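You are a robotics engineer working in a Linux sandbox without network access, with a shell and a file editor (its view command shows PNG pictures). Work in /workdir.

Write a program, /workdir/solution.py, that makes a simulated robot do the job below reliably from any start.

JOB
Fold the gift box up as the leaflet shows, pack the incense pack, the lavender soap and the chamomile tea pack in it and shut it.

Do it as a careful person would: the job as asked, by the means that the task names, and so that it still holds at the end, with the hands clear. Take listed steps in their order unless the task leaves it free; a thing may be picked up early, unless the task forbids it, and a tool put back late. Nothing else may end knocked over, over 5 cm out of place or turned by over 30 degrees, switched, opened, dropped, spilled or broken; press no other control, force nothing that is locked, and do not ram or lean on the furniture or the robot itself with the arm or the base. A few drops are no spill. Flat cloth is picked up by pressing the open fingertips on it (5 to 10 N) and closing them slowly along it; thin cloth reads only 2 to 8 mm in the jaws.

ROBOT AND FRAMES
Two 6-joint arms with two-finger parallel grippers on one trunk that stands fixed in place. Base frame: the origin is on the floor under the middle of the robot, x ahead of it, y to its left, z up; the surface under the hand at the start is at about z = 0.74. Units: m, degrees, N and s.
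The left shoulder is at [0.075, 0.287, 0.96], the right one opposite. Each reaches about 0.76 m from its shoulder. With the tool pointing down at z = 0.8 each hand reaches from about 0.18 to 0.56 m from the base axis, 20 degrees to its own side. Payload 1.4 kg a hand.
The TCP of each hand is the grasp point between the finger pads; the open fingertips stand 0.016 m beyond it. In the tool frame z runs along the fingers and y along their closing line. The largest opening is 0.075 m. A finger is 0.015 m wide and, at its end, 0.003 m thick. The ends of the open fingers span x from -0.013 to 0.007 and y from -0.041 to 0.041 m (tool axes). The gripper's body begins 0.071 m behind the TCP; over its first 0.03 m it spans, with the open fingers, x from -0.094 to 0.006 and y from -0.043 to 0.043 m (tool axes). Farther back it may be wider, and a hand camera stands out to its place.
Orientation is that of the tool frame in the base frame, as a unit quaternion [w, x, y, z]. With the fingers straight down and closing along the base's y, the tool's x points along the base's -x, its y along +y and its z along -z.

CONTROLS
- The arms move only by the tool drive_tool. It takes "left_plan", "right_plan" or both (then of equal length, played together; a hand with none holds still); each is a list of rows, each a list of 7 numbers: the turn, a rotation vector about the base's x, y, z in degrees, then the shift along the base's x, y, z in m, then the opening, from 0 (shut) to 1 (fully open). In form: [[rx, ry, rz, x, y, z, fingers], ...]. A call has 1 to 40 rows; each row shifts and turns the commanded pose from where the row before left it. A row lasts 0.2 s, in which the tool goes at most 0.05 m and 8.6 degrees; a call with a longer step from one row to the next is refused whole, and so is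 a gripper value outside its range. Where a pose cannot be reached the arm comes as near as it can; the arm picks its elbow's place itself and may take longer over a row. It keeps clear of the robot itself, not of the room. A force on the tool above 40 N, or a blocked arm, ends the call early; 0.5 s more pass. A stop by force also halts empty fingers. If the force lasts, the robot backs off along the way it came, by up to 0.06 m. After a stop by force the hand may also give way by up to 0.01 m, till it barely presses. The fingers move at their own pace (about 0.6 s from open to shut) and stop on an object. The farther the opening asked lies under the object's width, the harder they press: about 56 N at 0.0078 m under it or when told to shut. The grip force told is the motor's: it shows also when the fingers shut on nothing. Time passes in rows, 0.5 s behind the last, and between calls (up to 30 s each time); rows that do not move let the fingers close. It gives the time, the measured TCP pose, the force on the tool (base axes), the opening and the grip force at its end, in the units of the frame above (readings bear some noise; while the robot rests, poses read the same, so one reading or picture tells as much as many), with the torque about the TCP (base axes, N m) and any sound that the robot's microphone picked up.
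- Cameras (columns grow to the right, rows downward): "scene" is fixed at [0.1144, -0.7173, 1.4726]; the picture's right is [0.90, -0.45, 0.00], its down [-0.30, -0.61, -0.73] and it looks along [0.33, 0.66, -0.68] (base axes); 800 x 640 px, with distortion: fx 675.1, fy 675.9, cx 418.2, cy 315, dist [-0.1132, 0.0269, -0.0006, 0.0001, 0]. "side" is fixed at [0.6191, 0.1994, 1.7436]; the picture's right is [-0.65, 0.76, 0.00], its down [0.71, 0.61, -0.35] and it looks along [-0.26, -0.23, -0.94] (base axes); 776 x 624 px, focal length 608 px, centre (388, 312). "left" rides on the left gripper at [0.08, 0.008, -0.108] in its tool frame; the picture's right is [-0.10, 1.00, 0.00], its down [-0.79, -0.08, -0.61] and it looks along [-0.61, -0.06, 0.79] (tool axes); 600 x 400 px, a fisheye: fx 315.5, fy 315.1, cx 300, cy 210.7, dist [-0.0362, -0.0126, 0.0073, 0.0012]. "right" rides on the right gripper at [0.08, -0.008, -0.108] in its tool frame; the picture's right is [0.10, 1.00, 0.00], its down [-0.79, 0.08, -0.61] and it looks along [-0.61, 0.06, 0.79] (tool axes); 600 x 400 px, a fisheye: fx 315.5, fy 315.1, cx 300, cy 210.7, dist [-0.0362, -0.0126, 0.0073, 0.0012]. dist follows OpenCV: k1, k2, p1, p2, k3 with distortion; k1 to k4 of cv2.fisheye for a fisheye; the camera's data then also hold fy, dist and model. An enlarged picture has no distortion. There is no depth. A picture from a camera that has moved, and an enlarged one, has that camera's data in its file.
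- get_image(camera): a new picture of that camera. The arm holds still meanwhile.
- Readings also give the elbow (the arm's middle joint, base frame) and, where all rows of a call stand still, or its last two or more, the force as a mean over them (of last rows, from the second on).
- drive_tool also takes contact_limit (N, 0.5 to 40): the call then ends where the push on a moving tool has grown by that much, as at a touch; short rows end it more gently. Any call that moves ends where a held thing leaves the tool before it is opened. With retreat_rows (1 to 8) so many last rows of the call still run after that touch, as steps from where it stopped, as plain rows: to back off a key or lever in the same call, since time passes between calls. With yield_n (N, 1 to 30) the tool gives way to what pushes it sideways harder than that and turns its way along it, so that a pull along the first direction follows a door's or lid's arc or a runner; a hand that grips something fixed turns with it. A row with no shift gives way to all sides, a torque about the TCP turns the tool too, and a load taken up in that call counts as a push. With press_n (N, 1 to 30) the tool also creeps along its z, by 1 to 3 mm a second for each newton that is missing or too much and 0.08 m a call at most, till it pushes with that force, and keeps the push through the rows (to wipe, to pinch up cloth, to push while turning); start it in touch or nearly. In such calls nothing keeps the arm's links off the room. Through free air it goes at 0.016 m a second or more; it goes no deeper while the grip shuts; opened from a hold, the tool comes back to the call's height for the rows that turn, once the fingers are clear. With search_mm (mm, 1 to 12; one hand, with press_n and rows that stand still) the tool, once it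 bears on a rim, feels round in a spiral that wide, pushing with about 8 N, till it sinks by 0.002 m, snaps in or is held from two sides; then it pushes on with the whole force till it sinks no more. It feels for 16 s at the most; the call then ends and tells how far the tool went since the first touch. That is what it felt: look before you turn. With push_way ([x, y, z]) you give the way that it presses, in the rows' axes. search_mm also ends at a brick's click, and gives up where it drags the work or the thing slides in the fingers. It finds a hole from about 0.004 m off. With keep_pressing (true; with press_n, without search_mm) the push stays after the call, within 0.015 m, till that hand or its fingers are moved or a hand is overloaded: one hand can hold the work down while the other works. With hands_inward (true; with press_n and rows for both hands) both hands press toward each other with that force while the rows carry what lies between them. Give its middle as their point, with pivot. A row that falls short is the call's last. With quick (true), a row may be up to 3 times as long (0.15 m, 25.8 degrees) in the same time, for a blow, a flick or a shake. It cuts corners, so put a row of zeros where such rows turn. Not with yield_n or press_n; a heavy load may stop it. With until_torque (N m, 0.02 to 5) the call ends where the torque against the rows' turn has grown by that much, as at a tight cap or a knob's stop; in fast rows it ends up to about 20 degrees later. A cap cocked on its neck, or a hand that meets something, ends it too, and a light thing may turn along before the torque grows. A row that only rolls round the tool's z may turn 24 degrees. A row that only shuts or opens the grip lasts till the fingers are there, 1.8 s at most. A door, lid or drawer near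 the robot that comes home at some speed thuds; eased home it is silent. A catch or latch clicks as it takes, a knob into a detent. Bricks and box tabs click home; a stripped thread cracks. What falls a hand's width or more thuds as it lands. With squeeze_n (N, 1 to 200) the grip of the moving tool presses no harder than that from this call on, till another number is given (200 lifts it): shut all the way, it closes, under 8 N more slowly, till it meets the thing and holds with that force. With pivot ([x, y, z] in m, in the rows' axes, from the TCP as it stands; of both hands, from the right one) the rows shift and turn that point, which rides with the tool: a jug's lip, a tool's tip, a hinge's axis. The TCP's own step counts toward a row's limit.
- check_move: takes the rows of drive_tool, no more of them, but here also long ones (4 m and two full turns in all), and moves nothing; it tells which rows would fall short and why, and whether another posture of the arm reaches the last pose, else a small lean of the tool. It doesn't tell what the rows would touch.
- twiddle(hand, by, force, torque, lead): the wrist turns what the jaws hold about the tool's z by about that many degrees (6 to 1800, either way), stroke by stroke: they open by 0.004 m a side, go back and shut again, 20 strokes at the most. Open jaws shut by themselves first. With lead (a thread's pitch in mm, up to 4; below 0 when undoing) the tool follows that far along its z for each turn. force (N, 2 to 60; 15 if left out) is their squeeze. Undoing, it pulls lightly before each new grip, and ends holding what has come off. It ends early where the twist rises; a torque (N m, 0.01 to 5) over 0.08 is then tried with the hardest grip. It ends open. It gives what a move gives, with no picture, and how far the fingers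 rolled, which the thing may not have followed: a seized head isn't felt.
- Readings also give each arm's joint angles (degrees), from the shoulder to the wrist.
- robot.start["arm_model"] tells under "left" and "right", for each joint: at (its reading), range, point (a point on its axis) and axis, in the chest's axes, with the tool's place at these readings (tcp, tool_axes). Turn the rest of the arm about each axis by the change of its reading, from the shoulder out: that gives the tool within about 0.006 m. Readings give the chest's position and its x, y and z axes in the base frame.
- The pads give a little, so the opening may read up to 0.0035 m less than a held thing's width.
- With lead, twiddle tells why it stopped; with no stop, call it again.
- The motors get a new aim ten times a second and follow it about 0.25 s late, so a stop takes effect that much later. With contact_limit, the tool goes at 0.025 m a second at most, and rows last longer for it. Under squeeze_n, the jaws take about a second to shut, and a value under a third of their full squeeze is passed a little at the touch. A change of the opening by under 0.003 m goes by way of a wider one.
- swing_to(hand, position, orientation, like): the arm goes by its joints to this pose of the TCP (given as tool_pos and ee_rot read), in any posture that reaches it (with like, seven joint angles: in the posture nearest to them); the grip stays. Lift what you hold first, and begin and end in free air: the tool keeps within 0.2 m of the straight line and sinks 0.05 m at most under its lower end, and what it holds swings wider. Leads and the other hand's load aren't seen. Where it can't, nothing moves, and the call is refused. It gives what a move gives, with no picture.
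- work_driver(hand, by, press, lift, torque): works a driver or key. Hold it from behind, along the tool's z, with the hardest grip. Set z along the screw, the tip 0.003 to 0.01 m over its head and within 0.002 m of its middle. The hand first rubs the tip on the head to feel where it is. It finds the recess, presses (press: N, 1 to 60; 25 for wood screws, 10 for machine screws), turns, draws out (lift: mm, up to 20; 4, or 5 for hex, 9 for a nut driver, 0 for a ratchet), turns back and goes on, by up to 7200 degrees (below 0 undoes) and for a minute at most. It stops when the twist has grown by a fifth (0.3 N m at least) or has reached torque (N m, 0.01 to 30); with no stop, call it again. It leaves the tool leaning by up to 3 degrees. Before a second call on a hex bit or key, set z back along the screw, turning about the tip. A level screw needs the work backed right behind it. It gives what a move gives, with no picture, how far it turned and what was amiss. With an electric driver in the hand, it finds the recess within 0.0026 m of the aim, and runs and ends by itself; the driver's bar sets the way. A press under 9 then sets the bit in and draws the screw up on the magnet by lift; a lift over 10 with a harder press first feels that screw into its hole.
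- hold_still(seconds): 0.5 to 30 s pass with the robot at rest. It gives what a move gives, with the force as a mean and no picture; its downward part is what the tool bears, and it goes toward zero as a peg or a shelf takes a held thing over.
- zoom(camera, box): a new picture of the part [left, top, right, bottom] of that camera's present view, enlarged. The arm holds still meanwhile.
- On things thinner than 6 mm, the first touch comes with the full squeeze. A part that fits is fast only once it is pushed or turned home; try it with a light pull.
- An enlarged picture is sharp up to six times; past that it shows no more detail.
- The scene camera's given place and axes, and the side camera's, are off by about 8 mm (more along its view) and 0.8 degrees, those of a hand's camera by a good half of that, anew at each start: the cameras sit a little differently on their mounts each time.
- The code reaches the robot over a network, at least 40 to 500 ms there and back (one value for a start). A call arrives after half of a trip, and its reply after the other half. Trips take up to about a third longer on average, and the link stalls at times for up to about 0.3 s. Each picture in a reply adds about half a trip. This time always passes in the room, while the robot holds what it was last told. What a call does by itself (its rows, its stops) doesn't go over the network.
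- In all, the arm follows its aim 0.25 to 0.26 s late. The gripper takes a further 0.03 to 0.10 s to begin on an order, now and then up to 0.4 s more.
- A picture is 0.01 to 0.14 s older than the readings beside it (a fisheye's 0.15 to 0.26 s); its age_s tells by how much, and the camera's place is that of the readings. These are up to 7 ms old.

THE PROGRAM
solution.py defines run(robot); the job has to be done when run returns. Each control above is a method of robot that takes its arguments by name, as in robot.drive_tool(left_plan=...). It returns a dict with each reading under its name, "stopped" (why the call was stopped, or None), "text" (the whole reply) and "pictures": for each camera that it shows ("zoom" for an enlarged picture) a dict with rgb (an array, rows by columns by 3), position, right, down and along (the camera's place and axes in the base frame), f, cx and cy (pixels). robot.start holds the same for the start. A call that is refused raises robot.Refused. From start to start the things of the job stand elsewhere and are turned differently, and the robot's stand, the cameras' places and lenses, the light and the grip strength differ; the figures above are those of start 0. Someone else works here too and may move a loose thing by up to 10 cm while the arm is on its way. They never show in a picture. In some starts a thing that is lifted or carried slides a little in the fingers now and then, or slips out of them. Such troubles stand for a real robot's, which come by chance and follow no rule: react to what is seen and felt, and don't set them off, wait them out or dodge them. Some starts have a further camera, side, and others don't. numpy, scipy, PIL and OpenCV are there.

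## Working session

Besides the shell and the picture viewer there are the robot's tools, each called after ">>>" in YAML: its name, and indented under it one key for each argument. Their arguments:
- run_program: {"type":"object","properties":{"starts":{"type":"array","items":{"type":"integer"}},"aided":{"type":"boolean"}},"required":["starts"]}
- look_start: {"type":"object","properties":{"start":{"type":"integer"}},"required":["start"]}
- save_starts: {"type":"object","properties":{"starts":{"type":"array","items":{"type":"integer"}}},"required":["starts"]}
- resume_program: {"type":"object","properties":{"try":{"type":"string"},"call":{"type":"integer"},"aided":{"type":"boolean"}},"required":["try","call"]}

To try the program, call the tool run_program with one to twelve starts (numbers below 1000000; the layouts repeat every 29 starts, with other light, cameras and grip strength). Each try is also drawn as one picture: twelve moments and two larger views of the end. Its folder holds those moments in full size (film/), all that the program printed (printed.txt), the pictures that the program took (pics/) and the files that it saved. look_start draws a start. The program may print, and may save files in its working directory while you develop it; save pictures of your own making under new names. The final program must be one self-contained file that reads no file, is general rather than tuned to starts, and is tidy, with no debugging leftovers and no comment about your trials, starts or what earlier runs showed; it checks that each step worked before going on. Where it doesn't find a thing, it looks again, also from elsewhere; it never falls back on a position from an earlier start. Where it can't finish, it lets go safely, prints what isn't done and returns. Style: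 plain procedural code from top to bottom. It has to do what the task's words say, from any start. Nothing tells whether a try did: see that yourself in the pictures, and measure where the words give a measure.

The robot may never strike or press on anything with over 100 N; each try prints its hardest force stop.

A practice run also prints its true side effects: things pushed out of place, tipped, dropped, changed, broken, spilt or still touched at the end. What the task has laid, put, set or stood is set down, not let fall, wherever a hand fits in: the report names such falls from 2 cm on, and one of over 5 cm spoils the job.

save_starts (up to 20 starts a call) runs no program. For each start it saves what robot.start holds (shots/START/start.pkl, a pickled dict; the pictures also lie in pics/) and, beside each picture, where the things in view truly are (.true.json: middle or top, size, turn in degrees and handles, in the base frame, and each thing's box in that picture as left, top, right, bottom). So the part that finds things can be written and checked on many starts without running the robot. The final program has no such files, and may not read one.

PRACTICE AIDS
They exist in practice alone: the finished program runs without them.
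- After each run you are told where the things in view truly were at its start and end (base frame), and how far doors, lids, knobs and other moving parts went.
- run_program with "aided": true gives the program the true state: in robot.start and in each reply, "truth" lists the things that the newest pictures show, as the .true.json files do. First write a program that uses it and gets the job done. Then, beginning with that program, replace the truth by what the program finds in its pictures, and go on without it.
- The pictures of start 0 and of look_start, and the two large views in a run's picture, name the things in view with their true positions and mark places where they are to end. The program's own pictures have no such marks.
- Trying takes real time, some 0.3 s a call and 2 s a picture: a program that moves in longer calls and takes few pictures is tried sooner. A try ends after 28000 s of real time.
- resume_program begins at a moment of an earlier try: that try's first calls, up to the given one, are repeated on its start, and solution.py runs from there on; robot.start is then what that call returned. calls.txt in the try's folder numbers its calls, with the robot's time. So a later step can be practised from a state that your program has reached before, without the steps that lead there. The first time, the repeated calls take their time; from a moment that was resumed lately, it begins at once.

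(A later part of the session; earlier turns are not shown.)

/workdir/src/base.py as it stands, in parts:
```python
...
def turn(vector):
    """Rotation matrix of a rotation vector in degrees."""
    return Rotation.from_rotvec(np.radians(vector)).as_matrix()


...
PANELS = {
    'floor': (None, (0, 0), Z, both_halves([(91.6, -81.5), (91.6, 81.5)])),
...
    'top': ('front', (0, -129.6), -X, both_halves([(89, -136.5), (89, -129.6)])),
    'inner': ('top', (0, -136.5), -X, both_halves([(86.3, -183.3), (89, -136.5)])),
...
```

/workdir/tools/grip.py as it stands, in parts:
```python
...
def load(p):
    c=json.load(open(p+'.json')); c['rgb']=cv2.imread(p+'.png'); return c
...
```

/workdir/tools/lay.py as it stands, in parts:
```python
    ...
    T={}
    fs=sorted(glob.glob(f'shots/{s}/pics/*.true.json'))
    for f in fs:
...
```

```bash
cd /workdir; cat mk.sh; wc -l src/*.py tools/*; cat src/base.py src/vis.py
```

```text
#!/bin/bash
cat src/base.py src/vis.py src/d2.py src/steps.py src/$1.py > solution.py
   35 src/arm.py
   90 src/base.py
  115 src/d2.py
   74 src/dev.py
   43 src/e1.py
   20 src/e2.py
   24 src/e3.py
   16 src/e4.py
   24 src/e5.py
   21 src/g1.py
   24 src/g2.py
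   28 src/g3.py
   23 src/g4.py
   17 src/g5.py
   17 src/g6.py
   10 src/g7.py
   39 src/kin.py
   28 src/steps.py
  172 src/vis.py
   37 tools/col.py
   46 tools/dry.py
   38 tools/geo.py
   24 tools/grip.py
    8 tools/lay.py
   18 tools/mont.py
   21 tools/opt.py
   10 tools/reach.py
   16 tools/rect17.py
   18 tools/refit.py
   21 tools/top.py
    4 tools/v.sh
 1081 total
import cv2
import numpy as np
from scipy.optimize import least_squares
from scipy.spatial.transform import Rotation

TABLE = 740.0
CARD = 2.8
X, Y, Z = np.eye(3)


def turn(vector):
    """Rotation matrix of a rotation vector in degrees."""
    return Rotation.from_rotvec(np.radians(vector)).as_matrix()


def turn_of(R):
    return np.degrees(Rotation.from_matrix(R).as_rotvec())


def unit(v):
    return v / np.linalg.norm(v, axis=-1, keepdims=True)


def both_halves(half):
    """Outline of a panel that is symmetric in X, from its half at X > 0."""
    return half + [(-x, y) for x, y in half[::-1]]


# name: (parent, point on the crease, axis about which it folds up, outline in the flat blank)
PANELS = {
    'floor': (None, (0, 0), Z, both_halves([(91.6, -81.5), (91.6, 81.5)])),
    'front': ('floor', (0, -81.5), -X, both_halves([(93, -131), (93, -81.5)])),
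    'top': ('front', (0, -129.6), -X, both_halves([(89, -136.5), (89, -129.6)])),
    'inner': ('top', (0, -136.5), -X, both_halves([(86.3, -183.3), (89, -136.5)])),
    'back': ('floor', (0, 81.5), X, both_halves([(91.4, 81.5), (91.4, 130.8)])),
    'lid': ('back', (0, 129.6), X, both_halves([(88.2, 129.6), (88.2, 284)])),
    'flap': ('lid', (0, 282.5), X, both_halves([(82.5, 282.5), (71, 324)])),
}
for s, tag in ((1, '+'), (-1, '-')):
    for name, parent, point, axis, outline in (
            ('side', 'floor', (91.6, 0), -s * Y, [(91.6, -79), (139.8, -79), (139.8, 79), (91.6, 79)]),
            ('ear', 'side' + tag, (0, -78.3), -X, [(95, -78.3), (95, -138.7), (128.2, -138.7), (138, -118), (138, -78.3)]),
            ('rear', 'side' + tag, (0, 78.3), X, [(95, 78.3), (138, 78.3), (138, 114.5), (128.1, 134.4), (95, 134.4)]),
            ('tab', 'inner', (0, 0), Z, [(33, -183.3), (33, -186.3), (68, -186.3), (68, -183.3)]),
            ('wing', 'lid', (87.2, 0), -s * Y, [(87.2, 136.5), (96, 138.4), (103.6, 143.2), (116.6, 159.4), (127.5, 180.5), (127.5, 262), (87.2, 277)])):
        PANELS[name + tag] = (parent, (s * point[0], point[1]), axis, [(s * x, y) for x, y in outline][::s])


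def panel_frames(angles):
    """For each panel (R, t), which carry a point of the flat blank to its place in the box frame."""
    frames = {None: (np.eye(3), np.array([0, 0, CARD / 2]))}
    for name, (parent, point, axis, _) in PANELS.items():
        R, t = frames[parent]
        fold = turn(axis * angles[name]) if angles.get(name) else np.eye(3)
        point = np.array([*point, 0.0])
        frames[name] = (R @ fold, t + R @ (point - fold @ point))
    return frames


def project(cam, P):
    """Pixels of points given in the camera's own axes."""
    x, y, z = P.T
    if cam.get('model') == 'fisheye':
        r = np.hypot(x, y) + 1e-9
        t = np.arctan2(r, z)
        k = np.polyval([*cam['dist'][::-1], 1], np.minimum(t * t, 2)) * t / r
        x, y = k * x, k * y
    else:
        x, y = x / np.maximum(z, 1), y / np.maximum(z, 1)
        if 'dist' in cam:
            k1, k2, p1, p2, k3 = cam['dist']
            r2 = np.minimum(x * x + y * y, 1.2)
            k = 1 + k1 * r2 + k2 * r2 ** 2 + k3 * r2 ** 3
            x, y = x * k + 2 * p1 * x * y + p2 * (r2 + 2 * x * x), y * k + p1 * (r2 + 2 * y * y) + 2 * p2 * x * y
    return np.stack([cam['f'] * x + cam['cx'], cam.get('fy', cam['f']) * y + cam['cy']], -1)


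def camera_pose(cam):
    A = Rotation.from_matrix(np.array([cam['right'], cam['down'], cam['along']]).T).as_matrix()
    return np.array(cam['position']) * 1000, A


def tool_pose(reply, hand):
    w, x, y, z = reply[hand + '_ee_rot']
    return np.array(reply[hand + '_tool_pos']) * 1000, Rotation.from_quat([x, y, z, w]).as_matrix()


def sample(image, uv):
    uv = uv.astype(np.float32)
    return cv2.remap(image, uv[..., 0], uv[..., 1], cv2.INTER_LINEAR, borderMode=cv2.BORDER_REPLICATE)


# ---------------------------------------------------------------- seeing

def finger_outline(side, width, reach=1.0):
    """Points round the tip of one finger, as the hand camera sees it against the background (tool axes)."""
    corners = np.array([(-20, 0, 2.6), (-5.5, 0, 16), (6.5, 0, 16), (6.5, 2.3, 16), (6.5, 6.0, -5)])
    P = np.vstack([np.linspace(a, b, n, endpoint=False) for a, b, n in zip(corners, corners[1:], (14, 12, 4, 24))])
    return P * [1, side, 1] + [0, side * (width / 2 + 0.7), 0]


def calibrate_mount(cam, reply, hand):
    """The hand camera's true place and axes on the tool, from where the open fingertips show in its picture."""
    (c, A), (p, R) = camera_pose(cam), tool_pose(reply, hand)
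    c, A = R.T @ (c - p), R.T @ A
    light = np.log(cv2.GaussianBlur(cam['rgb'].astype(np.float32).sum(2), (0, 0), 0.6) + 30)
    steps = np.arange(-16, 16.1, 0.25)
    shifts = np.stack(np.meshgrid(steps, steps), -1).reshape(-1, 1, 2)
    tips, seen, contrast = [], [], []
    for side in (1, -1):
        P = finger_outline(side, reply[hand + '_grip_width'] * 1000)
        uv = project(cam, (P - c) @ A)
        out = unit(np.gradient(uv, axis=0))[:, ::-1] * [side, -side]
        score = np.minimum(sample(light, uv + shifts + out) - sample(light, uv + shifts - out), 0.8).mean(1)
        tips.append(P[22:34].mean(0))
        seen.append(project(cam, (tips[-1][None] - c) @ A)[0] + shifts[score.argmax(), 0])
        contrast.append(score.max())

    def misfit(x):
        return np.r_[(project(cam, (tips - c - x[:3]) @ turn(x[3:]) @ A) - seen).ravel() / 0.3, x[:3] / 4, x[3:] / 0.3]
    x = least_squares(misfit, np.zeros(6)).x
    return c + x[:3], turn(-x[3:]) @ A, min(contrast)


def edge_points(spacing=6.0):
    """Points along the cut edges of the blank: their panel, place, direction and outward normal."""
    rows = []
    for k, (_, _, _, outline) in enumerate(PANELS.values()):
        for a, b in zip(np.array(outline), np.roll(outline, -1, 0)):
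            d = unit(b - a)
            n = max(1, int(np.linalg.norm(b - a) / spacing))
            for f in (np.arange(n) + 0.5) / n:
                point, out = a + f * (b - a), np.array([d[1], -d[0]])
                if not any(cv2.pointPolygonTest(np.float32(other[3]), tuple(point + 0.5 * out), False) > 0 for other in PANELS.values()):
                    rows.append([k, *point, 0, *d, 0, *out, 0])
    rows = np.array(rows)
    return rows[:, 0].astype(int), rows[:, 1:4], rows[:, 4:7], rows[:, 7:10]


EDGE_PANEL, EDGE_POINT, EDGE_ALONG, EDGE_OUT = edge_points()


def stacked(frames):
    return np.array([frames[n][0] for n in PANELS]), np.array([frames[n][1] for n in PANELS])


def panels_on_rays(frames, eye, P, skip):
    """Whether a panel lies in front of each point P, and whether one lies behind it, as seen from the eye."""
    before, behind = np.zeros((2, len(P)), bool)
    for k, (name, (_, _, _, outline)) in enumerate(PANELS.items()):
        R, t = frames[name]
        a, b = (eye - t) @ R, (P - t) @ R
        corners = np.array(outline)
        sides = np.roll(corners, -1, 0) - corners
        for level in (-CARD / 2, CARD / 2):
            f = (a[2] - level) / (a[2] - b[:, 2] + 1e-9)
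            d = (a + f[:, None] * (b - a))[:, None, :2] - corners
            hit = (sides[:, 0] * d[..., 1] - sides[:, 1] * d[..., 0] >= 0).all(1) & (skip != k) & (f > 0)
            before |= hit & (f < 1)
            behind |= hit & (f >= 1)
    return before, behind


def visible_edges(cam, eye, A, angles):
    """The edge points that the camera sees: index, place in the flat blank, pixel, outward direction, card behind."""
    frames = panel_frames(angles)
    Rs, ts = stacked(frames)
    R, t = Rs[EDGE_PANEL], ts[EDGE_PANEL]
    view = np.einsum('nji,nj->ni', R, eye - t) - EDGE_POINT
    flat = EDGE_POINT + np.sign(view[:, 2:]) * Z * CARD / 2
    P = np.einsum('nij,nj->ni', R, flat) + t
    away = unit(np.cross(EDGE_ALONG, view))
    away *= np.sign((away * EDGE_OUT).sum(1))[:, None]
    away = np.einsum('nij,nj->ni', R, away)
    uv = project(cam, (P - eye) @ A)
    along = project(cam, (P + np.einsum('nij,nj->ni', R, EDGE_ALONG) - eye) @ A) - uv
    out = unit(along)[:, ::-1] * [1, -1]
    out *= np.sign(((project(cam, (P + away - eye) @ A) - uv) * out).sum(1))[:, None]
    hidden, _ = panels_on_rays(frames, eye, P - 0.7 * away, EDGE_PANEL)
    crowded = np.logical_or(*panels_on_rays(frames, eye, P + 1.2 * away, EDGE_PANEL))
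    height, width = cam['rgb'].shape[:2]
    keep = ~hidden & ((P - eye) @ A[:, 2] > 20) & (uv > 4).all(1) & (uv < [width - 5, height - 5]).all(1)
    return np.nonzero(keep)[0], flat[keep], uv[keep], out[keep], crowded[keep]


def brownness(cam):
    """About 1 on card, about -1 on the cloth, and near 0 on whatever is grey or dark."""
    rgb = cv2.GaussianBlur(cam['rgb'].astype(np.float32), (0, 0), 0.7)
    r, g, b = np.moveaxis(rgb, 2, 0)
    return np.clip((r - g) / (r + g + 25) / 0.13, -1.5, 1.5), rgb


def find_edges(cam, uv, out, crowded, reach):
    """How far along `out` the picture shows each edge, and how plainly."""
    if 'brown' not in cam:
        cam['brown'], cam['soft'] = brownness(cam)
    steps = np.arange(-reach - 3, reach + 3.1, 0.5)
    line = uv[:, None] + steps[:, None] * out[:, None]
    brown, rgb = sample(cam['brown'], line), sample(cam['soft'], line)
    inside, outside = brown[:, :-12], brown[:, 12:]
    dark = 0.6 - rgb[:, 9:-3, 0] / (rgb[:, :-12, 0] + 1)
    plain = np.clip(np.minimum(inside - 0.2, np.maximum(-outside - 0.1, dark)) * 4, 0, 1)
    red = rgb[..., 0] - rgb[..., 1]
    slope = (red[:, 5:-7] - red[:, 7:-5]) / (rgb[:, :-12, 0] + 20)
    if 'hidden' in cam:
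        plain *= sample(cam['hidden'], line)[:, 6:-6] == 0
    score = slope * plain * (~crowded[:, None] | (reach < 6)) * np.exp(-0.5 * (steps[6:-6] / reach) ** 2)
    k = np.clip(score.argmax(1), 1, score.shape[1] - 2)
    a, b, c = (slope[np.arange(len(k)), k + j] for j in (-1, 0, 1))
    fine = np.clip((a - c) / (2 * (a - 2 * b + c) - 1e-9), -1, 1)
    return steps[6:-6][k] + fine / 2, np.clip(score.max(1) / 0.04, 0, 1)


def own_hand(cam, mount, width):
    """The pixels that the camera's own hand hides."""
    c, A = mount
    mask = np.zeros(cam['rgb'].shape[:2], np.uint8)
    for side in (1, -1):
        for part in ([(6.5, 0, 16), (-5.5, 0, 16), (6.5, 3, 16), (6.5, 7, -11), (-34, 0, -11), (-34, 7, -11)],
                     [(6.5, 0, -11), (6.5, 7, -11), (-34, 0, -11), (-58, 0, -33), (6.5, 16, -33), (6.5, 0, -33)],
                     [(6.5, 0, -33), (6.5, 16, -33), (-58, 0, -33), (-98, 0, -45), (6.5, 26, -58), (-98, 26, -58), (6.5, 0, -76)]):
            P = np.array(part) * [1, side, 1] + [0, side * width / 2, 0]
            cv2.fillConvexPoly(mask, cv2.convexHull(project(cam, (P - c) @ A).astype(np.int32)), 1)
    body = np.array([(x, y, z) for x in (6, -94) for y in (-62, -30, 0, 30, 62) for z in (-60, -90)])
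    cv2.fillConvexPoly(mask, cv2.convexHull(project(cam, (body - c) @ A).astype(np.int32)), 1)
    return cv2.dilate(mask, np.ones((9, 9), np.uint8))


def fit_view(cam, eye, A, angles, free, slack, reaches=(20, 10, 5, 3)):
    """Fits the camera's pose in the box frame, and the creases in `free` (name: expected error), to the picture.
    slack: expected error of the pose, as a shift (mm) and a turn (degrees) about the point slack[2]."""
    names = list(free)
    sigma = np.r_[np.ones(3) * slack[0], np.ones(3) * slack[1], [free[n] for n in names]]
    x = np.zeros(len(sigma))

    def state(x):
        R = turn(x[3:6])
        return R @ (eye - slack[2]) + slack[2] + x[:3], R @ A, {**angles, **{n: angles.get(n, 0) + v for n, v in zip(names, x[6:])}}
    for reach in reaches:
        index, flat, uv, out, crowded = visible_edges(cam, *state(x))
        if len(index) < 10:
            return None
        offset, weight = find_edges(cam, uv, out, crowded, reach)
        goal = (uv * out).sum(1) + offset

        def misfit(x):
            e, B, a = state(x)
            Rs, ts = stacked(panel_frames(a))
            P = np.einsum('nij,nj->ni', Rs[EDGE_PANEL[index]], flat) + ts[EDGE_PANEL[index]]
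            return (project(cam, (P - e) @ B) * out).sum(1) - goal
        J = np.array([misfit(x + d) - misfit(x - d) for d in np.eye(len(x)) * 0.05]).T / 0.1
        for scale in np.geomspace(reach, max(reach / 8, 0.5), 6):
            r = misfit(x)
            w = weight / (1 + (r / scale) ** 2) ** 2 / (2 + scale ** 2)
            H = J.T @ (J * w[:, None]) + np.diag(sigma ** -2.0)
            x = x - np.linalg.solve(H, J.T @ (w * r) + x / sigma ** 2)
    r = misfit(x)
    good = (weight > 0.5) & (abs(r) < 1.2)
    spread = np.sqrt(np.diag(np.linalg.inv(H)))
    e, B, a = state(x)
    return dict(eye=e, A=B, angles=a, spread=spread, good=int(good.sum()), seen=int((weight > 0.5).sum()), rms=float(np.sqrt((r[good] ** 2).mean())) if good.any() else 9,
                debug=(uv, out, offset, weight, crowded, index, r))
```

```bash
cd /workdir; cat src/d2.py src/steps.py src/g6.py src/g7.py
```

```text
import pickle
np.set_printoptions(suppress=True,precision=1,linewidth=200)
HANDS=('left','right')
CMD={}; GR={}; FIX={}; MOUNT={}; ST={}; ANG={}
SH={'left side':'side-','right side':'side+','left front ear':'ear-','right front ear':'ear+','left back ear':'rear-','right back ear':'rear+','front wall':'front','wall top':'top','inner wall':'inner','back wall':'back','lid':'lid','left lid wing':'wing-','right lid wing':'wing+','lid flap':'flap'}
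TRUE={}
def truth(r):
    T={t['name']:t for t in r.get('truth',[])}; s=''
    if 'gift box' in T and 'yaw' in T['gift box']:
        b=T['gift box']; ST['tb']=b; s=f"box {[round(v*1000) for v in b['centre']]} y{b['yaw']:.0f} t{b['tilt']} "
    now={v:T['gift box '+k]['now'] for k,v in SH.items() if 'gift box '+k in T}
    ch={k:v for k,v in now.items() if abs(v-TRUE.get(k,0))>.7}; TRUE.update(ch); ST['now']=now
    return s+' '.join(f"{k}{v:.1f}" for k,v in ch.items())
def setbox():
    b=ST['tb']; ST['o']=np.array(b['centre'][:2]+[.74])*1000; ST['B']=turn([0,0,b['yaw']])
def W(p): return ST['o']+ST['B']@np.array(p,float)
def ori(yaw,pitch=0,roll=0):
    """box frame. yaw: direction of tool +x (camera side); pitch>0: fingers point toward tool +x; roll>0: toward tool +y"""
    return turn([0,0,yaw])@np.diag([1.,-1,-1])@turn([0,pitch,0])@turn([-roll,0,0])
def tip(p,R,f=0,g=0,x=0,z=16,w=None):
    """pose (box frame) that puts the pad's end of finger f at p; g: opening mm"""
    return np.array(p,float)-R@np.array([x,f*(g if w is None else w)/2,z]),R,g
def inbox(h,r=None):
    p,R=tool_pose(r or ST['r'],h); dp,dR=FIX[h]
    return ST['B'].T@(p+dp-ST['o']),ST['B'].T@dR@R
def between(a,b,v,w):
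    d=b[0]-a[0]; rv=turn_of(b[1]@a[1].T)
    n=int(max(1,np.ceil(np.linalg.norm(d)/v-1e-6),np.ceil(np.linalg.norm(rv)/w-1e-6)))
    return [(a[0]+d*f,turn(rv*f)@a[1],a[2]+(b[2]-a[2])*f if b[2]>0 else 0) for f in np.arange(1,n+1)/n]
def path_for(h,wps,v,w):
    path=[(*CMD[h],GR[h])]; dp,dR=FIX[h]
    for wp in wps:
        if isinstance(wp,int): path+=[path[-1]]*wp
        elif isinstance(wp,float): path+=[(*path[-1][:2],wp)]
        else: path+=between(path[-1],(W(wp[0])-dp,dR.T@ST['B']@wp[1],wp[2]),v,w)
    return path[1:]
class Abort(Exception): pass
def go(left=None,right=None,v=30,w=7,tag=None,soft=False,**kw):
    robot=ST['robot']; plans={}; bad=False; lost=0
    for h,wps in(('left',left),('right',right)):
        if wps is not None: plans[h]=path_for(h,wps if isinstance(wps,list) else [wps],v,w)
    while any(plans.values()):
        n=min(40,max(map(len,plans.values()))); rows={}
        for h,P in plans.items():
            P+=[P[-1] if P else (*CMD[h],GR[h])]*(n-len(P)); Q=[(*CMD[h],GR[h])]+P[:n]
            rows[h+'_plan']=[[float(x) for x in (*turn_of(b[1]@a[1].T),*(b[0]-a[0])/1000,np.clip(b[2]/75,0,1))] for a,b in zip(Q,Q[1:])]
        r=robot.drive_tool(**rows,**kw)
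        short=[l for l in r['text'].split('\n') if 'reach' in l]
        if r['stopped'] and 'left the tool' in r['stopped'] and lost<4:
            lost+=1; k=int(r['stopped'].split('row ')[1].split()[0].rstrip(':,'))-1; print('  lost',k,n)
            for h,P in plans.items():
                CMD[h]=tool_pose(r,h); GR[h]=P[k][2]; plans[h]=between((*CMD[h],GR[h]),P[k],30,7)+P[k+1:]
            continue
        for h,P in plans.items(): CMD[h]=P[n-1][:2]; GR[h]=P[n-1][2]; plans[h]=P[n:]
        if r['stopped'] or short:
            print('STOPPED',r['stopped'],[l[:5]+l[l.find('('):] for l in short]); bad=True
            for h in plans:
                if r['stopped'] or any(l.startswith(h) for l in short): CMD[h]=tool_pose(r,h)
            break
        for l in r['text'].split('\n'):
            if not l.startswith(('time_s','left_','right_','chest','left joints','right joints')): print('  >>',l)
    ST['r']=r; ST['n']=ST.get('n',0)+1
    t=truth(r) if tag or bad else ''
    if tag or bad:
        s=f"{tag or '':7s}"; Bt=ST['B'].T
        for h in plans:
            pp,RR=tool_pose(r,h); p,R=inbox(h); wd=r[h+'_grip_width']*1000
            s+=f" {h[0]} e{(Bt@(pp-CMD[h][0])).round()} a{np.linalg.norm(turn_of(RR@CMD[h][1].T)):.0f} F{(Bt@np.array(r[h+'_force'])).round()} T{(Bt@np.array(r[h+'_ft_torque'])*100).round()} w{wd:.1f} g{r[h+'_gripper_force']:.0f} tip{(p+16*R[:,2]).round()}".replace('. ',' ').replace('.]',']').replace('  ',' ')
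        print(s,'|',t)
    if bad and not soft: raise Abort()
    return r
def cmdbox(h):
    dp,dR=FIX[h]; return ST['B'].T@(CMD[h][0]+dp-ST['o']),ST['B'].T@dR@CMD[h][1]
def settle(h,pose,tol=.7,n=3):
    """corrects the command until the reading is at the pose"""
    p,R,g=pose; q,Q=cmdbox(h)
    for _ in range(n):
        a,A=inbox(h); d=p-a; t=turn_of(R@A.T)
        if np.linalg.norm(d)<tol and np.linalg.norm(t)<1: break
        q=q+d; Q=turn(t)@Q; go(**{h:[(q,Q,g),1]})
    return q-p,Q@R.T
def calib(h):
    r=ST['robot'].get_image(camera=h); c,A,k=calibrate_mount(r['pictures'][h],ST['r'],h); MOUNT[h]=(c,A); print('mount',h,c,round(k,2))
def see(h,free={},move=False,slack=(8,3),reaches=(20,10,5,3),save=None,quiet=False):
    """look with the hand camera; corrects FIX (and with move the box's place)"""
    r=ST['robot'].get_image(camera=h); cam=r['pictures'][h]; c,A=MOUNT[h]; cam['hidden']=own_hand(cam,MOUNT[h],ST['r'][h+'_grip_width']*1000)
    p,R=inbox(h); f=fit_view(cam,p+R@c,R@A,ANG,free,(*slack,p),reaches)
    ST.setdefault('log',[]).append(dict(h=h,cam={k:v for k,v in cam.items() if k not in('brown','soft')},p=p,R=R,mount=MOUNT[h],ang=dict(ANG),free=free,slack=slack,reaches=reaches,true=dict(TRUE),tb=ST['tb'],read={k:v for k,v in ST['r'].items() if k.startswith(h)},fit={k:v for k,v in (f or {}).items() if k!='debug'}))
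    if f is None or f['good']<15: print('see failed',f and f['good']); return None
    R1=f['A']@A.T; p1=f['eye']-R1@c; pr,Rr=tool_pose(ST['r'],h); ANG.update(f['angles'])
    if move:
        yaw=turn_of(R1@R.T)[2]; pb=W(p); ST['B']=ST['B']@turn([0,0,-yaw]); ST['o'][:2]=(pb-ST['B']@p1)[:2]
    FIX[h]=(W(p1)-pr,ST['B']@R1@Rr.T)
    if not quiet: print(f" see {h[0]} {f['good']}/{f['seen']} rms{f['rms']:.2f} d{p1-p} t{turn_of(R1@R.T)} sd{f['spread'][:6]}",*[f'{n}{ANG[n]:.1f}' for n in free])
    return f
def zoom(h,box=(170,100,420,260)): ST['robot'].zoom(camera=h,box=list(box))
def look(cam,p,half=150):
    c=ST['cams'][cam]; e,A=camera_pose(c); d=(W(p)-e)@A; u,v=project(c,d[None])[0]; k=c['f']*half/d[2]; H,Wd=c['rgb'].shape[:2]
    return ST['robot'].zoom(camera=cam,box=[int(max(0,u-k)),int(max(0,v-.8*k)),int(min(Wd,u+k)),int(min(H,v+.8*k))])
def init(robot):
    s=robot.start; ST['robot']=robot; ST['cams']=s.get('pictures',{}); ST['r']=s
    for h in HANDS: CMD[h]=tool_pose(s,h); GR[h]=min(75,s[h+'_grip_width']*1000); FIX[h]=(np.zeros(3),np.eye(3))
    truth(s); setbox()
def resumed(**mounts):
    for h in HANDS:
        y=8 if h=='left' else -8; k=.1*y/8
        MOUNT[h]=(np.array(mounts.get(h,(80,y,-108.))),Rotation.from_matrix(np.array([[-k*.99,.995,0],[-.788,-k*.78,-.611],[-.608,-k*.6,.791]]).T).as_matrix())
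    ANG.update(TRUE)
def run(robot):
    init(robot)
    try: main()
    except Abort: print('ABORT')
    finally: pickle.dump(ST.get('log',[]),open('log.pkl','wb'))
def rest(h): return (ST['B'].T@(np.array([270,330 if h=='left' else -330,980.])-ST['o']),ST['B'].T@ori(180),75)
DRY=False
def earpinch(h,s=1):
    R=ori(90-5*s); f=-s; g=43; p=(92.4*s,-138.8)
    P=tip([*p,20],R,f,g); go(**{h:[tip([*p,60],R,f,g),P,2]}); see(h,quiet=True)
    for dx,dy in((0,0),(-1,-1),(1,-1),(-2,-2)):
        x,y=p[0]+dx*s,p[1]+dy
        P=tip([x,y,6],R,f,g); settle(h,P); see(h,slack=(3,1.5),reaches=(8,4,3),quiet=True); d,D=settle(h,P); R1=D@R
        go(**{h:[tip(d+[x,y,-6],R1,f,g),2]},v=4,tag='down')
        q,Q=inbox(h)
        if (q+16*Q[:,2])[2]<1.8: break
        go(**{h:[tip(d+[x,y,7],R1,f,g),1]},v=6)
    r=go(**{h:[0.,3]},tag='pinch'); w=r[h+'_grip_width']*1000 if not DRY else 32
    if not 25<w<40: raise Abort()
    return w
def about(pose,point,rv,shift=(0,0,0),g=None):
    T=turn(rv); point=np.array(point,float); return point+T@(pose[0]-point)+shift,T@pose[1],pose[2] if g is None else g
def carry(h,x,y,yaw,lift=6):
    p,R=cmdbox(h); q,Q=inbox(h); go(**{h:[(q+[0,0,lift],R,0)]}); ST['o'][:2]=x,y; ST['B']=turn([0,0,yaw])
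    go(**{h:[(q+[0,0,lift],R,0),1,(p,R,0),2]},v=12,w=3,tag='carry')
def lean(s,t,R): return turn([0,-s*t,0])@R
def side_pose(s,a,R0,y,r,g=0,off=0,dz=0,tilt=None):
    c,n=np.cos(np.radians(a)),np.sin(np.radians(a))
    return tip([s*(91.6+r*c-off*n),y,1.4+r*n+off*c+dz],lean(s,a-90 if tilt is None else tilt,R0),0,g)
def first_roll(h='right',s=1,top=55):
    P=(*cmdbox(h),0); w=ST['r'][h+'_grip_width']*1000 if not DRY else 32.
    go(**{h:[about(P,[93,0,-4],[0,-s*a,0],[0,0,-4]) for a in np.linspace(0,top,5)[1:]]+[2]},tag='roll')
    go(**{h:[w+8.,2]},tag='open'); q,Q=cmdbox(h)
    go(**{h:[(q+[0,-15,18],Q,w+8),(q+[0,-35,25],Q,w+8),tip([110,-190,70],ori(90,0,30),g=50),tip([30,-230,140],ori(150),g=60)]},tag='off')
def main():
    h='right'; s=1
    go(left=rest('left'),right=[tip([0,-20,110],ori(200),g=75),2]); calib('right'); see('right')
    w=earpinch(h); carry(h,328,0,8); first_roll()
    ANG.update(TRUE); h='left'; R0=ori(90,-42); y=30
    go(left=[tip([0,60,130],ori(150),g=75),2]); calib(h); see(h,free={'side+':10},move=True,slack=(12,4))
    go(left=[tip([110,y+50,70],lean(s,-15,R0),g=40),side_pose(s,30,R0,y+35,56,30,12,4,-38),2]); see(h,free={'side+':5},slack=(6,3))
    P=side_pose(s,27,R0,y,30,30,7,0,-42); go(left=[P,1],v=10,tag='in'); zoom(h)
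    go(left=[side_pose(s,48,R0,y,28,4,0,-3),0.,2],v=4,tag='pinch'); zoom(h)
    go(left=[side_pose(s,a,R0,y,28,0,0,-8) for a in(60,75,90)]+[2],tag='to90')
    for top in(105,120,132,143):
        go(left=[side_pose(s,75,R0,y,28,0,0,0),40.,2],tag='rel'); a0=TRUE.get('side+',60) if not DRY else 60
        ANG.update(TRUE); see(h,free={'side+':10},move=True,slack=(6,3))
        go(left=[side_pose(s,a0,R0,y,22,40),0.,3],tag='pinch')
        go(left=[side_pose(s,a,R0,y,22,0,0,-8) for a in np.arange(top,a0,-12)[::-1]]+[2],tag=f'to{top}')
    ST['robot'].hold_still(seconds=15)
    go(left=[side_pose(s,100,R0,y,22,0,0,0),50.,2],tag='rel')
def main():
    resumed(left=(78.2,6.8,-109.3)); h='left'; s=1; R0=ori(90,-42); y=30
    for top,dwell in((100,0),(100,15),(100,30),(100,90),(100,240),(120,30),(120,120)):
        a0=TRUE.get('side+',60); ANG.update(TRUE); see(h,free={'side+':10},move=True,slack=(6,3),quiet=True)
        go(left=[side_pose(s,a0,R0,y,20,40),0.,3])
        go(left=[side_pose(s,a,R0,y,20,0,0,-7) for a in np.arange(top,a0,-12)[::-1]]+[side_pose(s,top,R0,y,20,0,0,-7),2],tag=f'to{top}')
        for t in np.diff(np.r_[0:dwell:30,dwell]): r=ST['robot'].hold_still(seconds=float(t))
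        print(dwell,truth(r) if dwell else '')
        go(left=[side_pose(s,top-20,R0,y,20,0,0,0),50.,3],tag='rel')
    r=ST['robot'].hold_still(seconds=30); print(truth(r),ST['now']['side+'])
```

```bash
cd /workdir; cat src/arm.py tools/col.py tools/geo.py tools/dry.py tools/opt.py tools/reach.py tools/v.sh; ls w start0 start0/pics shots/5 shots/5/*; python3 -c "
import json
d=json.load(open('shots/5/pics/'+sorted(__import__('os').listdir('shots/5/pics'))[-1]));print(json.dumps(d)[:3500])"
```

```text
import numpy as np
from scipy.spatial.transform import Rotation as Rot
def Rz(a): c,s=np.cos(a),np.sin(a); return np.array([[c,-s,0],[s,c,0],[0,0,1.]])
def Ry(a): c,s=np.cos(a),np.sin(a); return np.array([[c,0,s],[0,1.,0],[-s,0,c]])
def Rx(a): c,s=np.cos(a),np.sin(a); return np.array([[1.,0,0],[0,c,-s],[0,s,c]])
SG={'left':1,'right':-1}
LO=np.array([-148,-88,2,-88,2,-118.]);HI=np.array([173,118,175,88,178,118.])
DOWN=np.diag([-1.,1,-1])
def frames(h,q):
    """link frames (origin,R); at q=[0,0,90,90,90,0] all R=I (tool: DOWN)"""
    s=SG[h]; a=np.radians(np.array(q)-[0,0,90,90,90,0])
    R1=Rz(-s*a[0]); p1=np.array([.06,.3*s,.96])
    R2=R1@Ry(a[1]); p2=p1+R1@[.02,0,0]
    R3=R2@Ry(a[2]); p3=p2+R2@[0,0,.264]
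    R4=R3@Ry(a[3]); p4=p3+R3@[.245,0,.06]
    R5=R4@Rx(s*a[4]); p5=p4+R4@[0,0,-.074]
    R6=R5@Rz(s*a[5]); p6=p5+R6@[-.044,0,-.1663]
    return [(p1,R1),(p2,R2),(p3,R3),(p4,R4),(p5,R5),(p6,R6@DOWN)]
def aik(h,p,R):
    s=SG[h]; w=p-R@np.array([.044,0,.1663])
    d=w-[.06,.3*s,.96]; a0=np.arctan2(d[1],d[0]); R1=Rz(a0)
    z=R1.T@R[:,2]
    pit=np.arctan2(-z[0],-z[2]); a4=np.arcsin(np.clip(z[1],-1,1))
    e=R1.T@d-[.02,0,0]-Ry(pit)@[0,0,-.074]
    l1,l2=.264,np.hypot(.245,.06); r=np.hypot(e[0],e[2])
    c=(r*r-l1*l1-l2*l2)/(2*l1*l2); out=max(0,r-(l1+l2))
    b=np.arccos(np.clip(c,-1,1))
    a1=np.arctan2(e[0],e[2])-np.arctan2(l2*np.sin(b),l1+l2*np.cos(b))
    a2=b-np.arctan2(.245,.06)
    a3=pit-a1-a2
    M=(R1@Ry(pit)@Rx(a4)).T@R@DOWN
    a5=np.arctan2(M[1,0],M[0,0])
    q=np.degrees([-s*a0,a1,a2,a3,s*a4,s*a5])+[0,0,90,90,90,0]
    marg=min((q-LO).min(),(HI-q).min(),np.degrees(b)-12)
    return q,marg-out*1000
import numpy as np,sys
sys.path.insert(0,'/workdir/tools')
from geo import *
class Part:
    def __init__(s,P,name,step=.012):
        H=ConvexHull(P); eq=np.unique(H.equations.round(5),axis=0); s.eq=eq; s.name=name; s.V=P[H.vertices]
        E=set()
        for i,t in enumerate(H.simplices):
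            for k in range(3):
                if np.abs(H.equations[i]-H.equations[H.neighbors[i,k]]).max()>1e-4: E.add(tuple(sorted((t[(k+1)%3],t[(k+2)%3]))))
        pts=[s.V]
        for a,b in E:
            n=int(np.linalg.norm(P[a]-P[b])/step)
            if n: pts.append(P[a]+np.arange(1,n+1)[:,None]/(n+1)*(P[b]-P[a]))
        s.P=np.vstack(pts); s.c=s.V.mean(0); s.r=np.linalg.norm(s.V-s.c,axis=1).max()
LN=['','up','fore','wr','roll','hand','f+','f-']
PARTS=[[Part(P,f'{LN[i]}{j}') for j,P in enumerate(L)] for i,L in enumerate(LINK+[finger(1,0),finger(-1,0)])]
def placed(h,q,w,first=1):
    F=frames(h,q); p,R=F[-1]; F=F+[(p+R[:,1]*w/2,R),(p-R[:,1]*w/2,R)]
    return [(a,p,R) for (p,R),L in list(zip(F,PARTS))[first:] for a in L]
def pd(A,B):
    def one(A,B):
        a,p,R=A;b,q,S=B
        P=(a.P@R.T+p-q)@S
        return (P@b.eq[:,:3].T+b.eq[:,3]).max(1).min()
    return min(one(A,B),one(B,A))
def dist(LA,LB,cap=.06):
    best=(cap,'','')
    ca=np.array([p+R@a.c for a,p,R in LA]);cb=np.array([p+R@a.c for a,p,R in LB])
    lb=np.linalg.norm(ca[:,None]-cb[None],axis=2)-np.array([a.r for a,_,_ in LA])[:,None]-np.array([a.r for a,_,_ in LB])[None]
    for k in np.argsort(lb.ravel()):
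        a,b=divmod(k,len(LB))
        if lb[a,b]>best[0]: break
        d=pd(LA[a],LB[b])
        if d<best[0]: best=(d,LA[a][0].name,LB[b][0].name)
    return best
PLATE=[(Part(box([-150,155],[-400,400],[740,875]),'plate',.03),np.zeros(3),np.eye(3))]
import numpy as np,cv2,sys
sys.path.insert(0,'/workdir/src')
from arm import *
from scipy.spatial import ConvexHull
def box(x,y,z): return np.array([[a,b,c] for a in x for b in y for c in z],float)/1000
def cyl(axis,c,r,l,n=12):
    t=np.arange(n)*2*np.pi/n; o=[i for i in range(3) if i!=axis]; P=[]
    for e in l:
        Q=np.zeros((n,3)); Q[:,axis]=e; Q[:,o[0]]=c[0]+r*np.cos(t); Q[:,o[1]]=c[1]+r*np.sin(t); P.append(Q)
    return np.vstack(P)/1000
LINK=[[],
 [box([-30,30],[-35,35],[0,230]),cyl(1,(0,0),35,(-40,40))],
 [cyl(1,(0,0),38,(-45,45)),np.vstack([box([-25,25],[-45,45],[0]),box([10,60],[-45,45],[30,88])]),box([40,245],[-32,32],[35,85]),cyl(1,(245,60),30,(-32,32))],
 [cyl(1,(0,0),30,(-40,40)),box([20,45],[-30,30],[-74,0]),cyl(0,(0,-74),30,(35,92))],
 [cyl(2,(0,0),29,(-36,25))],
 [cyl(2,(-44,0),28,(-135,-88)),box([-94,6],[-43,43],[-90,-68]),box([-20,72],[-12,12],[-130,-118]),box([66,96],[-22,22],[-136,-106])]]
def finger(s,w):
    y=lambda t: [s*w*500,s*(w*500+t)]
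    A=np.vstack([box([6.5,-5.5],y(2.4),[16]),box([6.5,-34],y(6.5),[-11])])
    B=np.vstack([box([6.5,-34],y(6.5),[-11]),box([6.5,-58],y(15),[-33])])
    C=np.vstack([box([6.5,-58],y(15),[-33]),box([6.5,-98],y(22),[-45]),box([6.5,-98],y(24),[-62])])
    Dd=box([6.5,-47],y(24),[-62,-76])
    return [A,B,C,Dd]
def arm_parts(h,q,w):
    F=frames(h,q); out=[]
    for i,((p,R),L) in enumerate(zip(F,LINK)):
        for P in L+(finger(1,w)+finger(-1,w) if i==5 else []): out.append((i,p+P@R.T))
    return out
def proj(c,P):
    d=P-c['position']; x=d@c['right'];y=d@c['down'];z=d@c['along']
    if c.get('model')=='fisheye':
        r=np.hypot(x,y)+1e-9; t=np.arctan2(r,z); k=c['dist']; td=t*(1+k[0]*t**2+k[1]*t**4+k[2]*t**6+k[3]*t**8)
        return np.stack([c['f']*td*x/r+c['cx'],c['fy']*td*y/r+c['cy']],-1)
    z=np.maximum(z,1e-3);x=x/z;y=y/z
    if c.get('model')=='radial':
        k1,k2,p1,p2,k3=c['dist']; r2=np.minimum(x*x+y*y,1.2); k=1+k1*r2+k2*r2*r2+k3*r2**3
        x,y=x*k+2*p1*x*y+p2*(r2+2*x*x),y*k+p1*(r2+2*y*y)+2*p2*x*y
    return np.stack([c['f']*x+c['cx'],c.get('fy',c['f'])*y+c['cy']],-1)
import sys,pickle,json,glob,io,contextlib
sys.path.insert(0,'/workdir/tools')
from col import *
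s=int(sys.argv[1]); d=pickle.load(open(f'/workdir/shots/{s}/start.pkl','rb'))
d['truth']=json.load(open(f'/workdir/shots/{s}/pics/000_scene.true.json'))['things']
if len(sys.argv)>2:
    b=d['truth'][0]; b['centre']=[float(sys.argv[2]),float(sys.argv[3]),.741]; b['yaw']=float(sys.argv[4])
out=sys.stdout
class Fake:
    class Refused(Exception): pass
    start=d; n=0
    def __init__(s):
        s.P={h:[np.array(d[h+'_tool_pos']),Rot.from_quat(np.array(d[h+'_ee_rot'])[[1,2,3,0]]).as_matrix(),1.] for h in SG}
    def reply(s):
        r=dict(d); r['text']='time_s'; r['stopped']=None
        for h,(p,R,g) in s.P.items():
            r[h+'_tool_pos']=list(p); r[h+'_ee_rot']=list(Rot.from_matrix(R).as_quat()[[3,0,1,2]]); r[h+'_grip_width']=g*.075
        return r
    def drive_tool(s,**kw):
        s.n+=1; n=len(kw.get('left_plan',kw.get('right_plan'))); wa=(1,);wp=(1,);wj=(999,);wt=(1,)
        for i in range(n):
            A={}
            for h in SG:
                P=s.P[h]
                if h+'_plan' in kw:
                    r=kw[h+'_plan'][i]; P[0]=P[0]+r[3:6]; P[1]=Rot.from_rotvec(np.radians(r[:3])).as_matrix()@P[1]; P[2]=r[6]
                p=P[0].copy(); low=min((p+P[1]@[x,y*P[2],.016])[2] for x in(.0065,-.0055) for y in(.0375,-.0375)); p[2]+=max(0,.74-low)
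                q,m=aik(h,p,P[1]); wj=min(wj,(round(m),h,i,q.round().tolist())); A[h]=placed(h,q,P[2]*.075,2)
                wp=min(wp,dist(A[h],PLATE)+(h,i))
                wt=min(wt,min(((a.V@R.T+p)[:,2].min()-.74,a.name,h,i) for a,p,R in A[h] if a.name[0]!='f' or a.name[-1] in'23'))
            wa=min(wa,dist(A['left'],A['right'])+(i,))
        msg=''
        if wj[0]<5: msg+=f' joints {wj}'
        if wa[0]<.018: msg+=f' arms {wa[0]*1000:.0f} {wa[1:]}'
        if wp[0]<.012: msg+=f' plate {wp[0]*1000:.0f} {wp[1:]}'
        if wt[0]<.006: msg+=f' table {wt[0]*1000:.0f} {wt[1:]}'
        if msg: print('call',s.n,'after',buf.getvalue().strip().split('\n')[-1][:8],msg,file=out)
        return s.reply()
    def __getattr__(s,k):
        def f(**kw):
            s.n+=1; return s.reply()
        return f
ns={}; exec(open('/workdir/solution.py').read(),ns); buf=io.StringIO()
ns['see']=lambda *a,**k: None; ns['calib']=lambda h: None; ns['DRY']=True; ns['look']=lambda *a,**k: None
with contextlib.redirect_stdout(buf): ns['run'](Fake())
print('dry ok',buf.getvalue()[-6:])
import sys; sys.path.insert(0,'/workdir/tools')
from col import *
exec(open('/workdir/src/base.py').read())
np.set_printoptions(suppress=True,precision=1,linewidth=200)
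def ori(yaw,pitch=0,roll=0): return turn([0,0,yaw])@np.diag([1.,-1,-1])@turn([0,pitch,0])@turn([-roll,0,0])
def tip(p,R,f=0,g=0): return np.array(p,float)-R@np.array([0,f*g/2,16]),R,g
def about(pose,point,rv,shift=(0,0,0)):
    T=turn(rv); point=np.array(point,float); return point+T@(pose[0]-point)+shift,T@pose[1],pose[2]
def hold(name,xy,heading,up,ang,g=0):
    z=turn([0,0,heading])@X; y=up*Z; R,t=panel_frames(ang)[name]
    return tip(R@np.array([*xy,0.])+t,R@np.array([np.cross(y,z),y,z]).T,0,g)
def world(pose,box):
    B=turn([0,0,box[2]]); return (np.array([box[0],box[1],740.])+B@pose[0])/1000,B@pose[1],pose[2]/1000
def jm(h,pose,box):
    p,R,g=world(pose,box); return aik(h,p,R)[1]
def parts(h,pose,box):
    p,R,g=world(pose,box); return placed(h,aik(h,p,R)[0],g,2)
def chk(h,pose,box):
    A=parts(h,pose,box)
    return jm(h,pose,box),dist(A,PLATE)[0]*1000,min((a.V@R.T+p)[:,2].min()-.74 for a,p,R in A if a.name[0]!='f' or a.name[-1] in'23')*1000
def apart(pl,pr,box): return dist(parts('left',pl,box),parts('right',pr,box))[0]*1000
import sys; sys.path.insert(0,'/workdir/src')
from arm import *
def turn(v): return Rot.from_rotvec(np.radians(v)).as_matrix()
def ori(yaw,pitch=0,roll=0): return turn([0,0,yaw])@np.diag([1.,-1,-1])@turn([0,pitch,0])@turn([-roll,0,0])
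def marg(h,p,R,box):
    B=turn([0,0,box[2]]); P=np.array([box[0],box[1],740.])+B@(np.array(p,float)-16*R[:,2])
    return aik(h,P/1000,B@R)[1]
def span(h,p,f,box,lo=-90,hi=90):
    ok=[a for a in range(lo,hi+1,5) if marg(h,p,f(a),box)>4]
    return f'{ok[0]:3d}..{ok[-1]:3d}' if ok else '   -    '
#!/bin/bash
# tools/v.sh COLS W [sed-range]: montage of the newest run's pictures -> v/a.jpg
d=$(ls -d runs/* | tail -1)
python3 tools/mont.py v/a.jpg $1 $2 $(ls $d/pics/*.png | grep -v /000_ | sed -n "${3:-1,\$}p")
shots/5/start.pkl

shots/5:
pics
start.pkl

shots/5/pics:
000_left.json
000_left.png
000_left.true.json
000_right.json
000_right.png
000_right.true.json
000_scene.json
000_scene.png
000_scene.true.json
000_side.json
000_side.png
000_side.true.json

start0:
pics

start0/pics:
000_left.json
000_left.png
000_right.json
000_right.png
000_scene.json
000_scene.png
000_side.json
000_side.png

w:
f1.py
f2.py
r2.py
r3.py
r4.py
{"time_s": 0.0, "things": [{"name": "gift box", "centre": [0.361, -0.039, 0.741], "size": [0.183, 0.163, 0.003], "yaw": 6.0, "tilt": 0, "foot_top_z": [0.74, 0.743], "box": [358, 291, 511, 430]}, {"name": "incense pack", "centre": [0.547, -0.284, 0.75], "size": [0.13, 0.03, 0.02], "yaw": -116.0, "tilt": 0, "foot_top_z": [0.74, 0.76], "box": [400, 184, 439, 217]}, {"name": "gift box inside", "top": [0.361, -0.037, 0.743], "size": [0.156, 0.126], "yaw": 6.0}, {"name": "lavender soap", "centre": [0.608, 0.24, 0.75], "size": [0.075, 0.046, 0.02], "yaw": -173.0, "tilt": 0, "foot_top_z": [0.74, 0.76], "box": [169, 366, 226, 416]}, {"name": "chamomile tea pack", "centre": [0.499, 0.307, 0.75], "size": [0.08, 0.05, 0.021], "yaw": -33.0, "tilt": 0, "foot_top_z": [0.74, 0.761], "box": [192, 437, 239, 502]}, {"name": "gift box wall top", "centre": [0.374, -0.172,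 0.741], "moves": "turns", "axis": [-1.0, -0.1, 0.0], "pivot": [0.374, -0.168, 0.741], "now": -0.0, "shut_open": [90.0, 0.0], "box": [431, 268, 525, 323]}, {"name": "gift box front wall", "centre": [0.371, -0.144, 0.741], "moves": "turns", "axis": [-1.0, -0.1, 0.0], "pivot": [0.369, -0.12, 0.741], "now": -0.0, "shut_open": [90.0, 0.0], "box": [414, 270, 526, 347]}, {"name": "gift box inner wall", "centre": [0.377, -0.198, 0.741], "handles": [[0.378, -0.214, 0.741]], "moves": "turns", "axis": [-1.0, -0.1, 0.0], "pivot": [0.374, -0.175, 0.741], "now": 0.0, "shut_open": [90.0, 0.0], "box": [433, 249, 537, 320]}, {"name": "gift box left front ear", "centre": [0.257, -0.157, 0.741], "handles": [[0.269, -0.179, 0.741]], "moves": "turns", "axis": [-1.0, -0.1, 0.0], "pivot": [0.253, -0.128, 0.741], "now": -0.0, "shut_open": [90.0, 0.0], "box": [511, 322, 547, 363]}, {"name": "gift box right front ear", "centre": [0.487, -0.135, 0.741], "handles": [[0.485, -0.158, 0.741]], "moves": "turns", "axis": [-1.0, -0.1, 0.0], "pivot": [0.484, -0.105, 0.741], "now": -0.0, "shut_open": [90.0, 0.0], "box": [390, 257, 430, 291]}, {"name": "gift box left side", "centre": [0.246, -0.051, 0.741], "moves": "turns", "axis": [-0.1, 1.0, 0.0], "pivot": [0.27, -0.048, 0.741], "now": 0.0, "shut_open": [90.0, 0.0], "box": [459, 349, 536, 446]}, {"name": "gift box right side", "centre": [0.476, -0.028, 0.741], "moves": "turns", "axis": [0.1, -1.0, 0.0], "pivot": [0.452, -0.03, 0.741], "now": 0.0, "shut_open": [90.0, 0.0], "box": [335, 279, 413, 366]}, {"name": "gift box back wall", "centre": [0.35, 0.066, 0.741], "moves": "turns", "axis": [1.0, 0.1, 0.0], "pivot": [0.353, 0.042, 0.741], "now": -0.0, "shut_open": [90.0, 0.0], "box": [340, 368, 457, 457]}, {"name": "gift box left back ear", "centre": [0.236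, 0.054, 0.741], "handles": [[0.243, 0.076, 0.741]], "moves": "turns", "axis": [1.0, 0.1, 0.0], "pivot": [0.238, 0.027, 0.741], "now": 0.0, "shut_open": [90.0, 0.0], "box": [441, 429, 485, 472]}, {"name": "gift box right back ear", "centre": [0.465, 0.077, 0.741], "handles": [[0.459, 0.097, 0.741]], "moves": "turns", "axis": [1.0, 0.1, 0.0], "pivot": [0.469, 0.05, 0.741], "now": 0.0, "shut_open": [90.0, 0.0], "box": [320, 351, 357, 393]}, {"name": "gift box lid flap", "centre": [0.331, 0.262, 0.741], "handles": [[0.33, 0.274, 0.741]], "moves": "turns", "axis": [1.0, 0.1, 0.0], "pivot": [0.333, 0.242, 0.741], "now": 0.0, "shut_open": [90.0, 0.0], "box": [275, 478, 378, 562]}]}
```

View /workdir/start0/pics/000_scene.png

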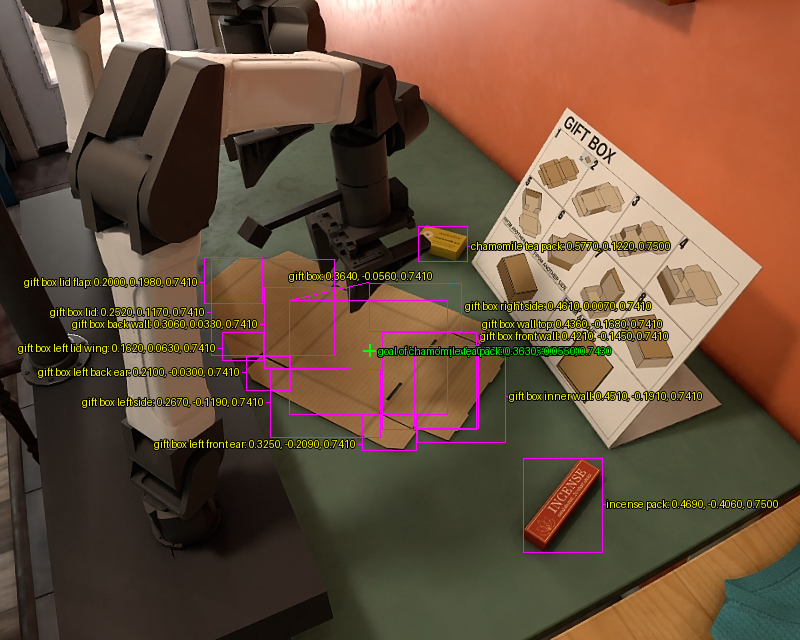

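```bash
cd /workdir; cat > w/lay2.py <<'E'
import json,glob,numpy as np,cv2
exec(open('src/base.py').read())
tiles=[]
for s in range(20):
    T={}
    for f in glob.glob(f'shots/{s}/pics/*.true.json')+glob.glob(f'shots/{s+29}/pics/*.true.json'):
        for t in json.load(open(f))['things']: T[t['name']]=t
    im=np.full((270,380,3),255,np.uint8)
    px=lambda P: np.int32(np.c_[190-P[:,1]/3,270-(P[:,0]-50)/2.7*0.9])
    def poly(P,c,fill=True):
        (cv2.fillPoly(im,[px(P)],c) if fill else cv2.polylines(im,[px(P)],True,c,1))
    b=T['gift box']; B=turn([0,0,b['yaw']])[:2,:2]
    for n,(_,_,_,o) in PANELS.items():
        poly(np.array(o)@B.T+np.array(b['centre'][:2])*1000,(120,170,210))
    for n,(_,_,_,o) in PANELS.items():
        poly(np.array(o)*([1,1] if abs(b['yaw'])<90 else [-1,-1])+[345,-40 if abs(b['yaw'])<90 else 40],(150,150,150),False)
    for n,c in(('incense pack',(0,0,200)),('lavender soap',(200,100,150)),('chamomile tea pack',(0,200,220))):
        if n in T:
            t=T[n]; a,bb=np.array(t['size'][:2])*500; poly(np.array([(a,bb),(a,-bb),(-a,-bb),(-a,bb)])@turn([0,0,t['yaw']])[:2,:2].T+np.array(t['centre'][:2])*1000,c)
    cv2.line(im,tuple(px(np.array([[155,400.]]))[0]),tuple(px(np.array([[155,-400.]]))[0]),(0,0,0),1)
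    cv2.putText(im,f"{s} {b['centre'][0]*1000:.0f},{b['centre'][1]*1000:.0f},{b['yaw']:.0f}",(3,14),0,.5,(0,0,0)); cv2.rectangle(im,(0,0),(379,269),(0,0,0))
    tiles.append(im)
cv2.imwrite('v/a.png',np.vstack([np.hstack(tiles[i:i+5]) for i in range(0,20,5)]))
E
python3 w/lay2.py
```

```text
(no output)
```

View /workdir/v/a.png

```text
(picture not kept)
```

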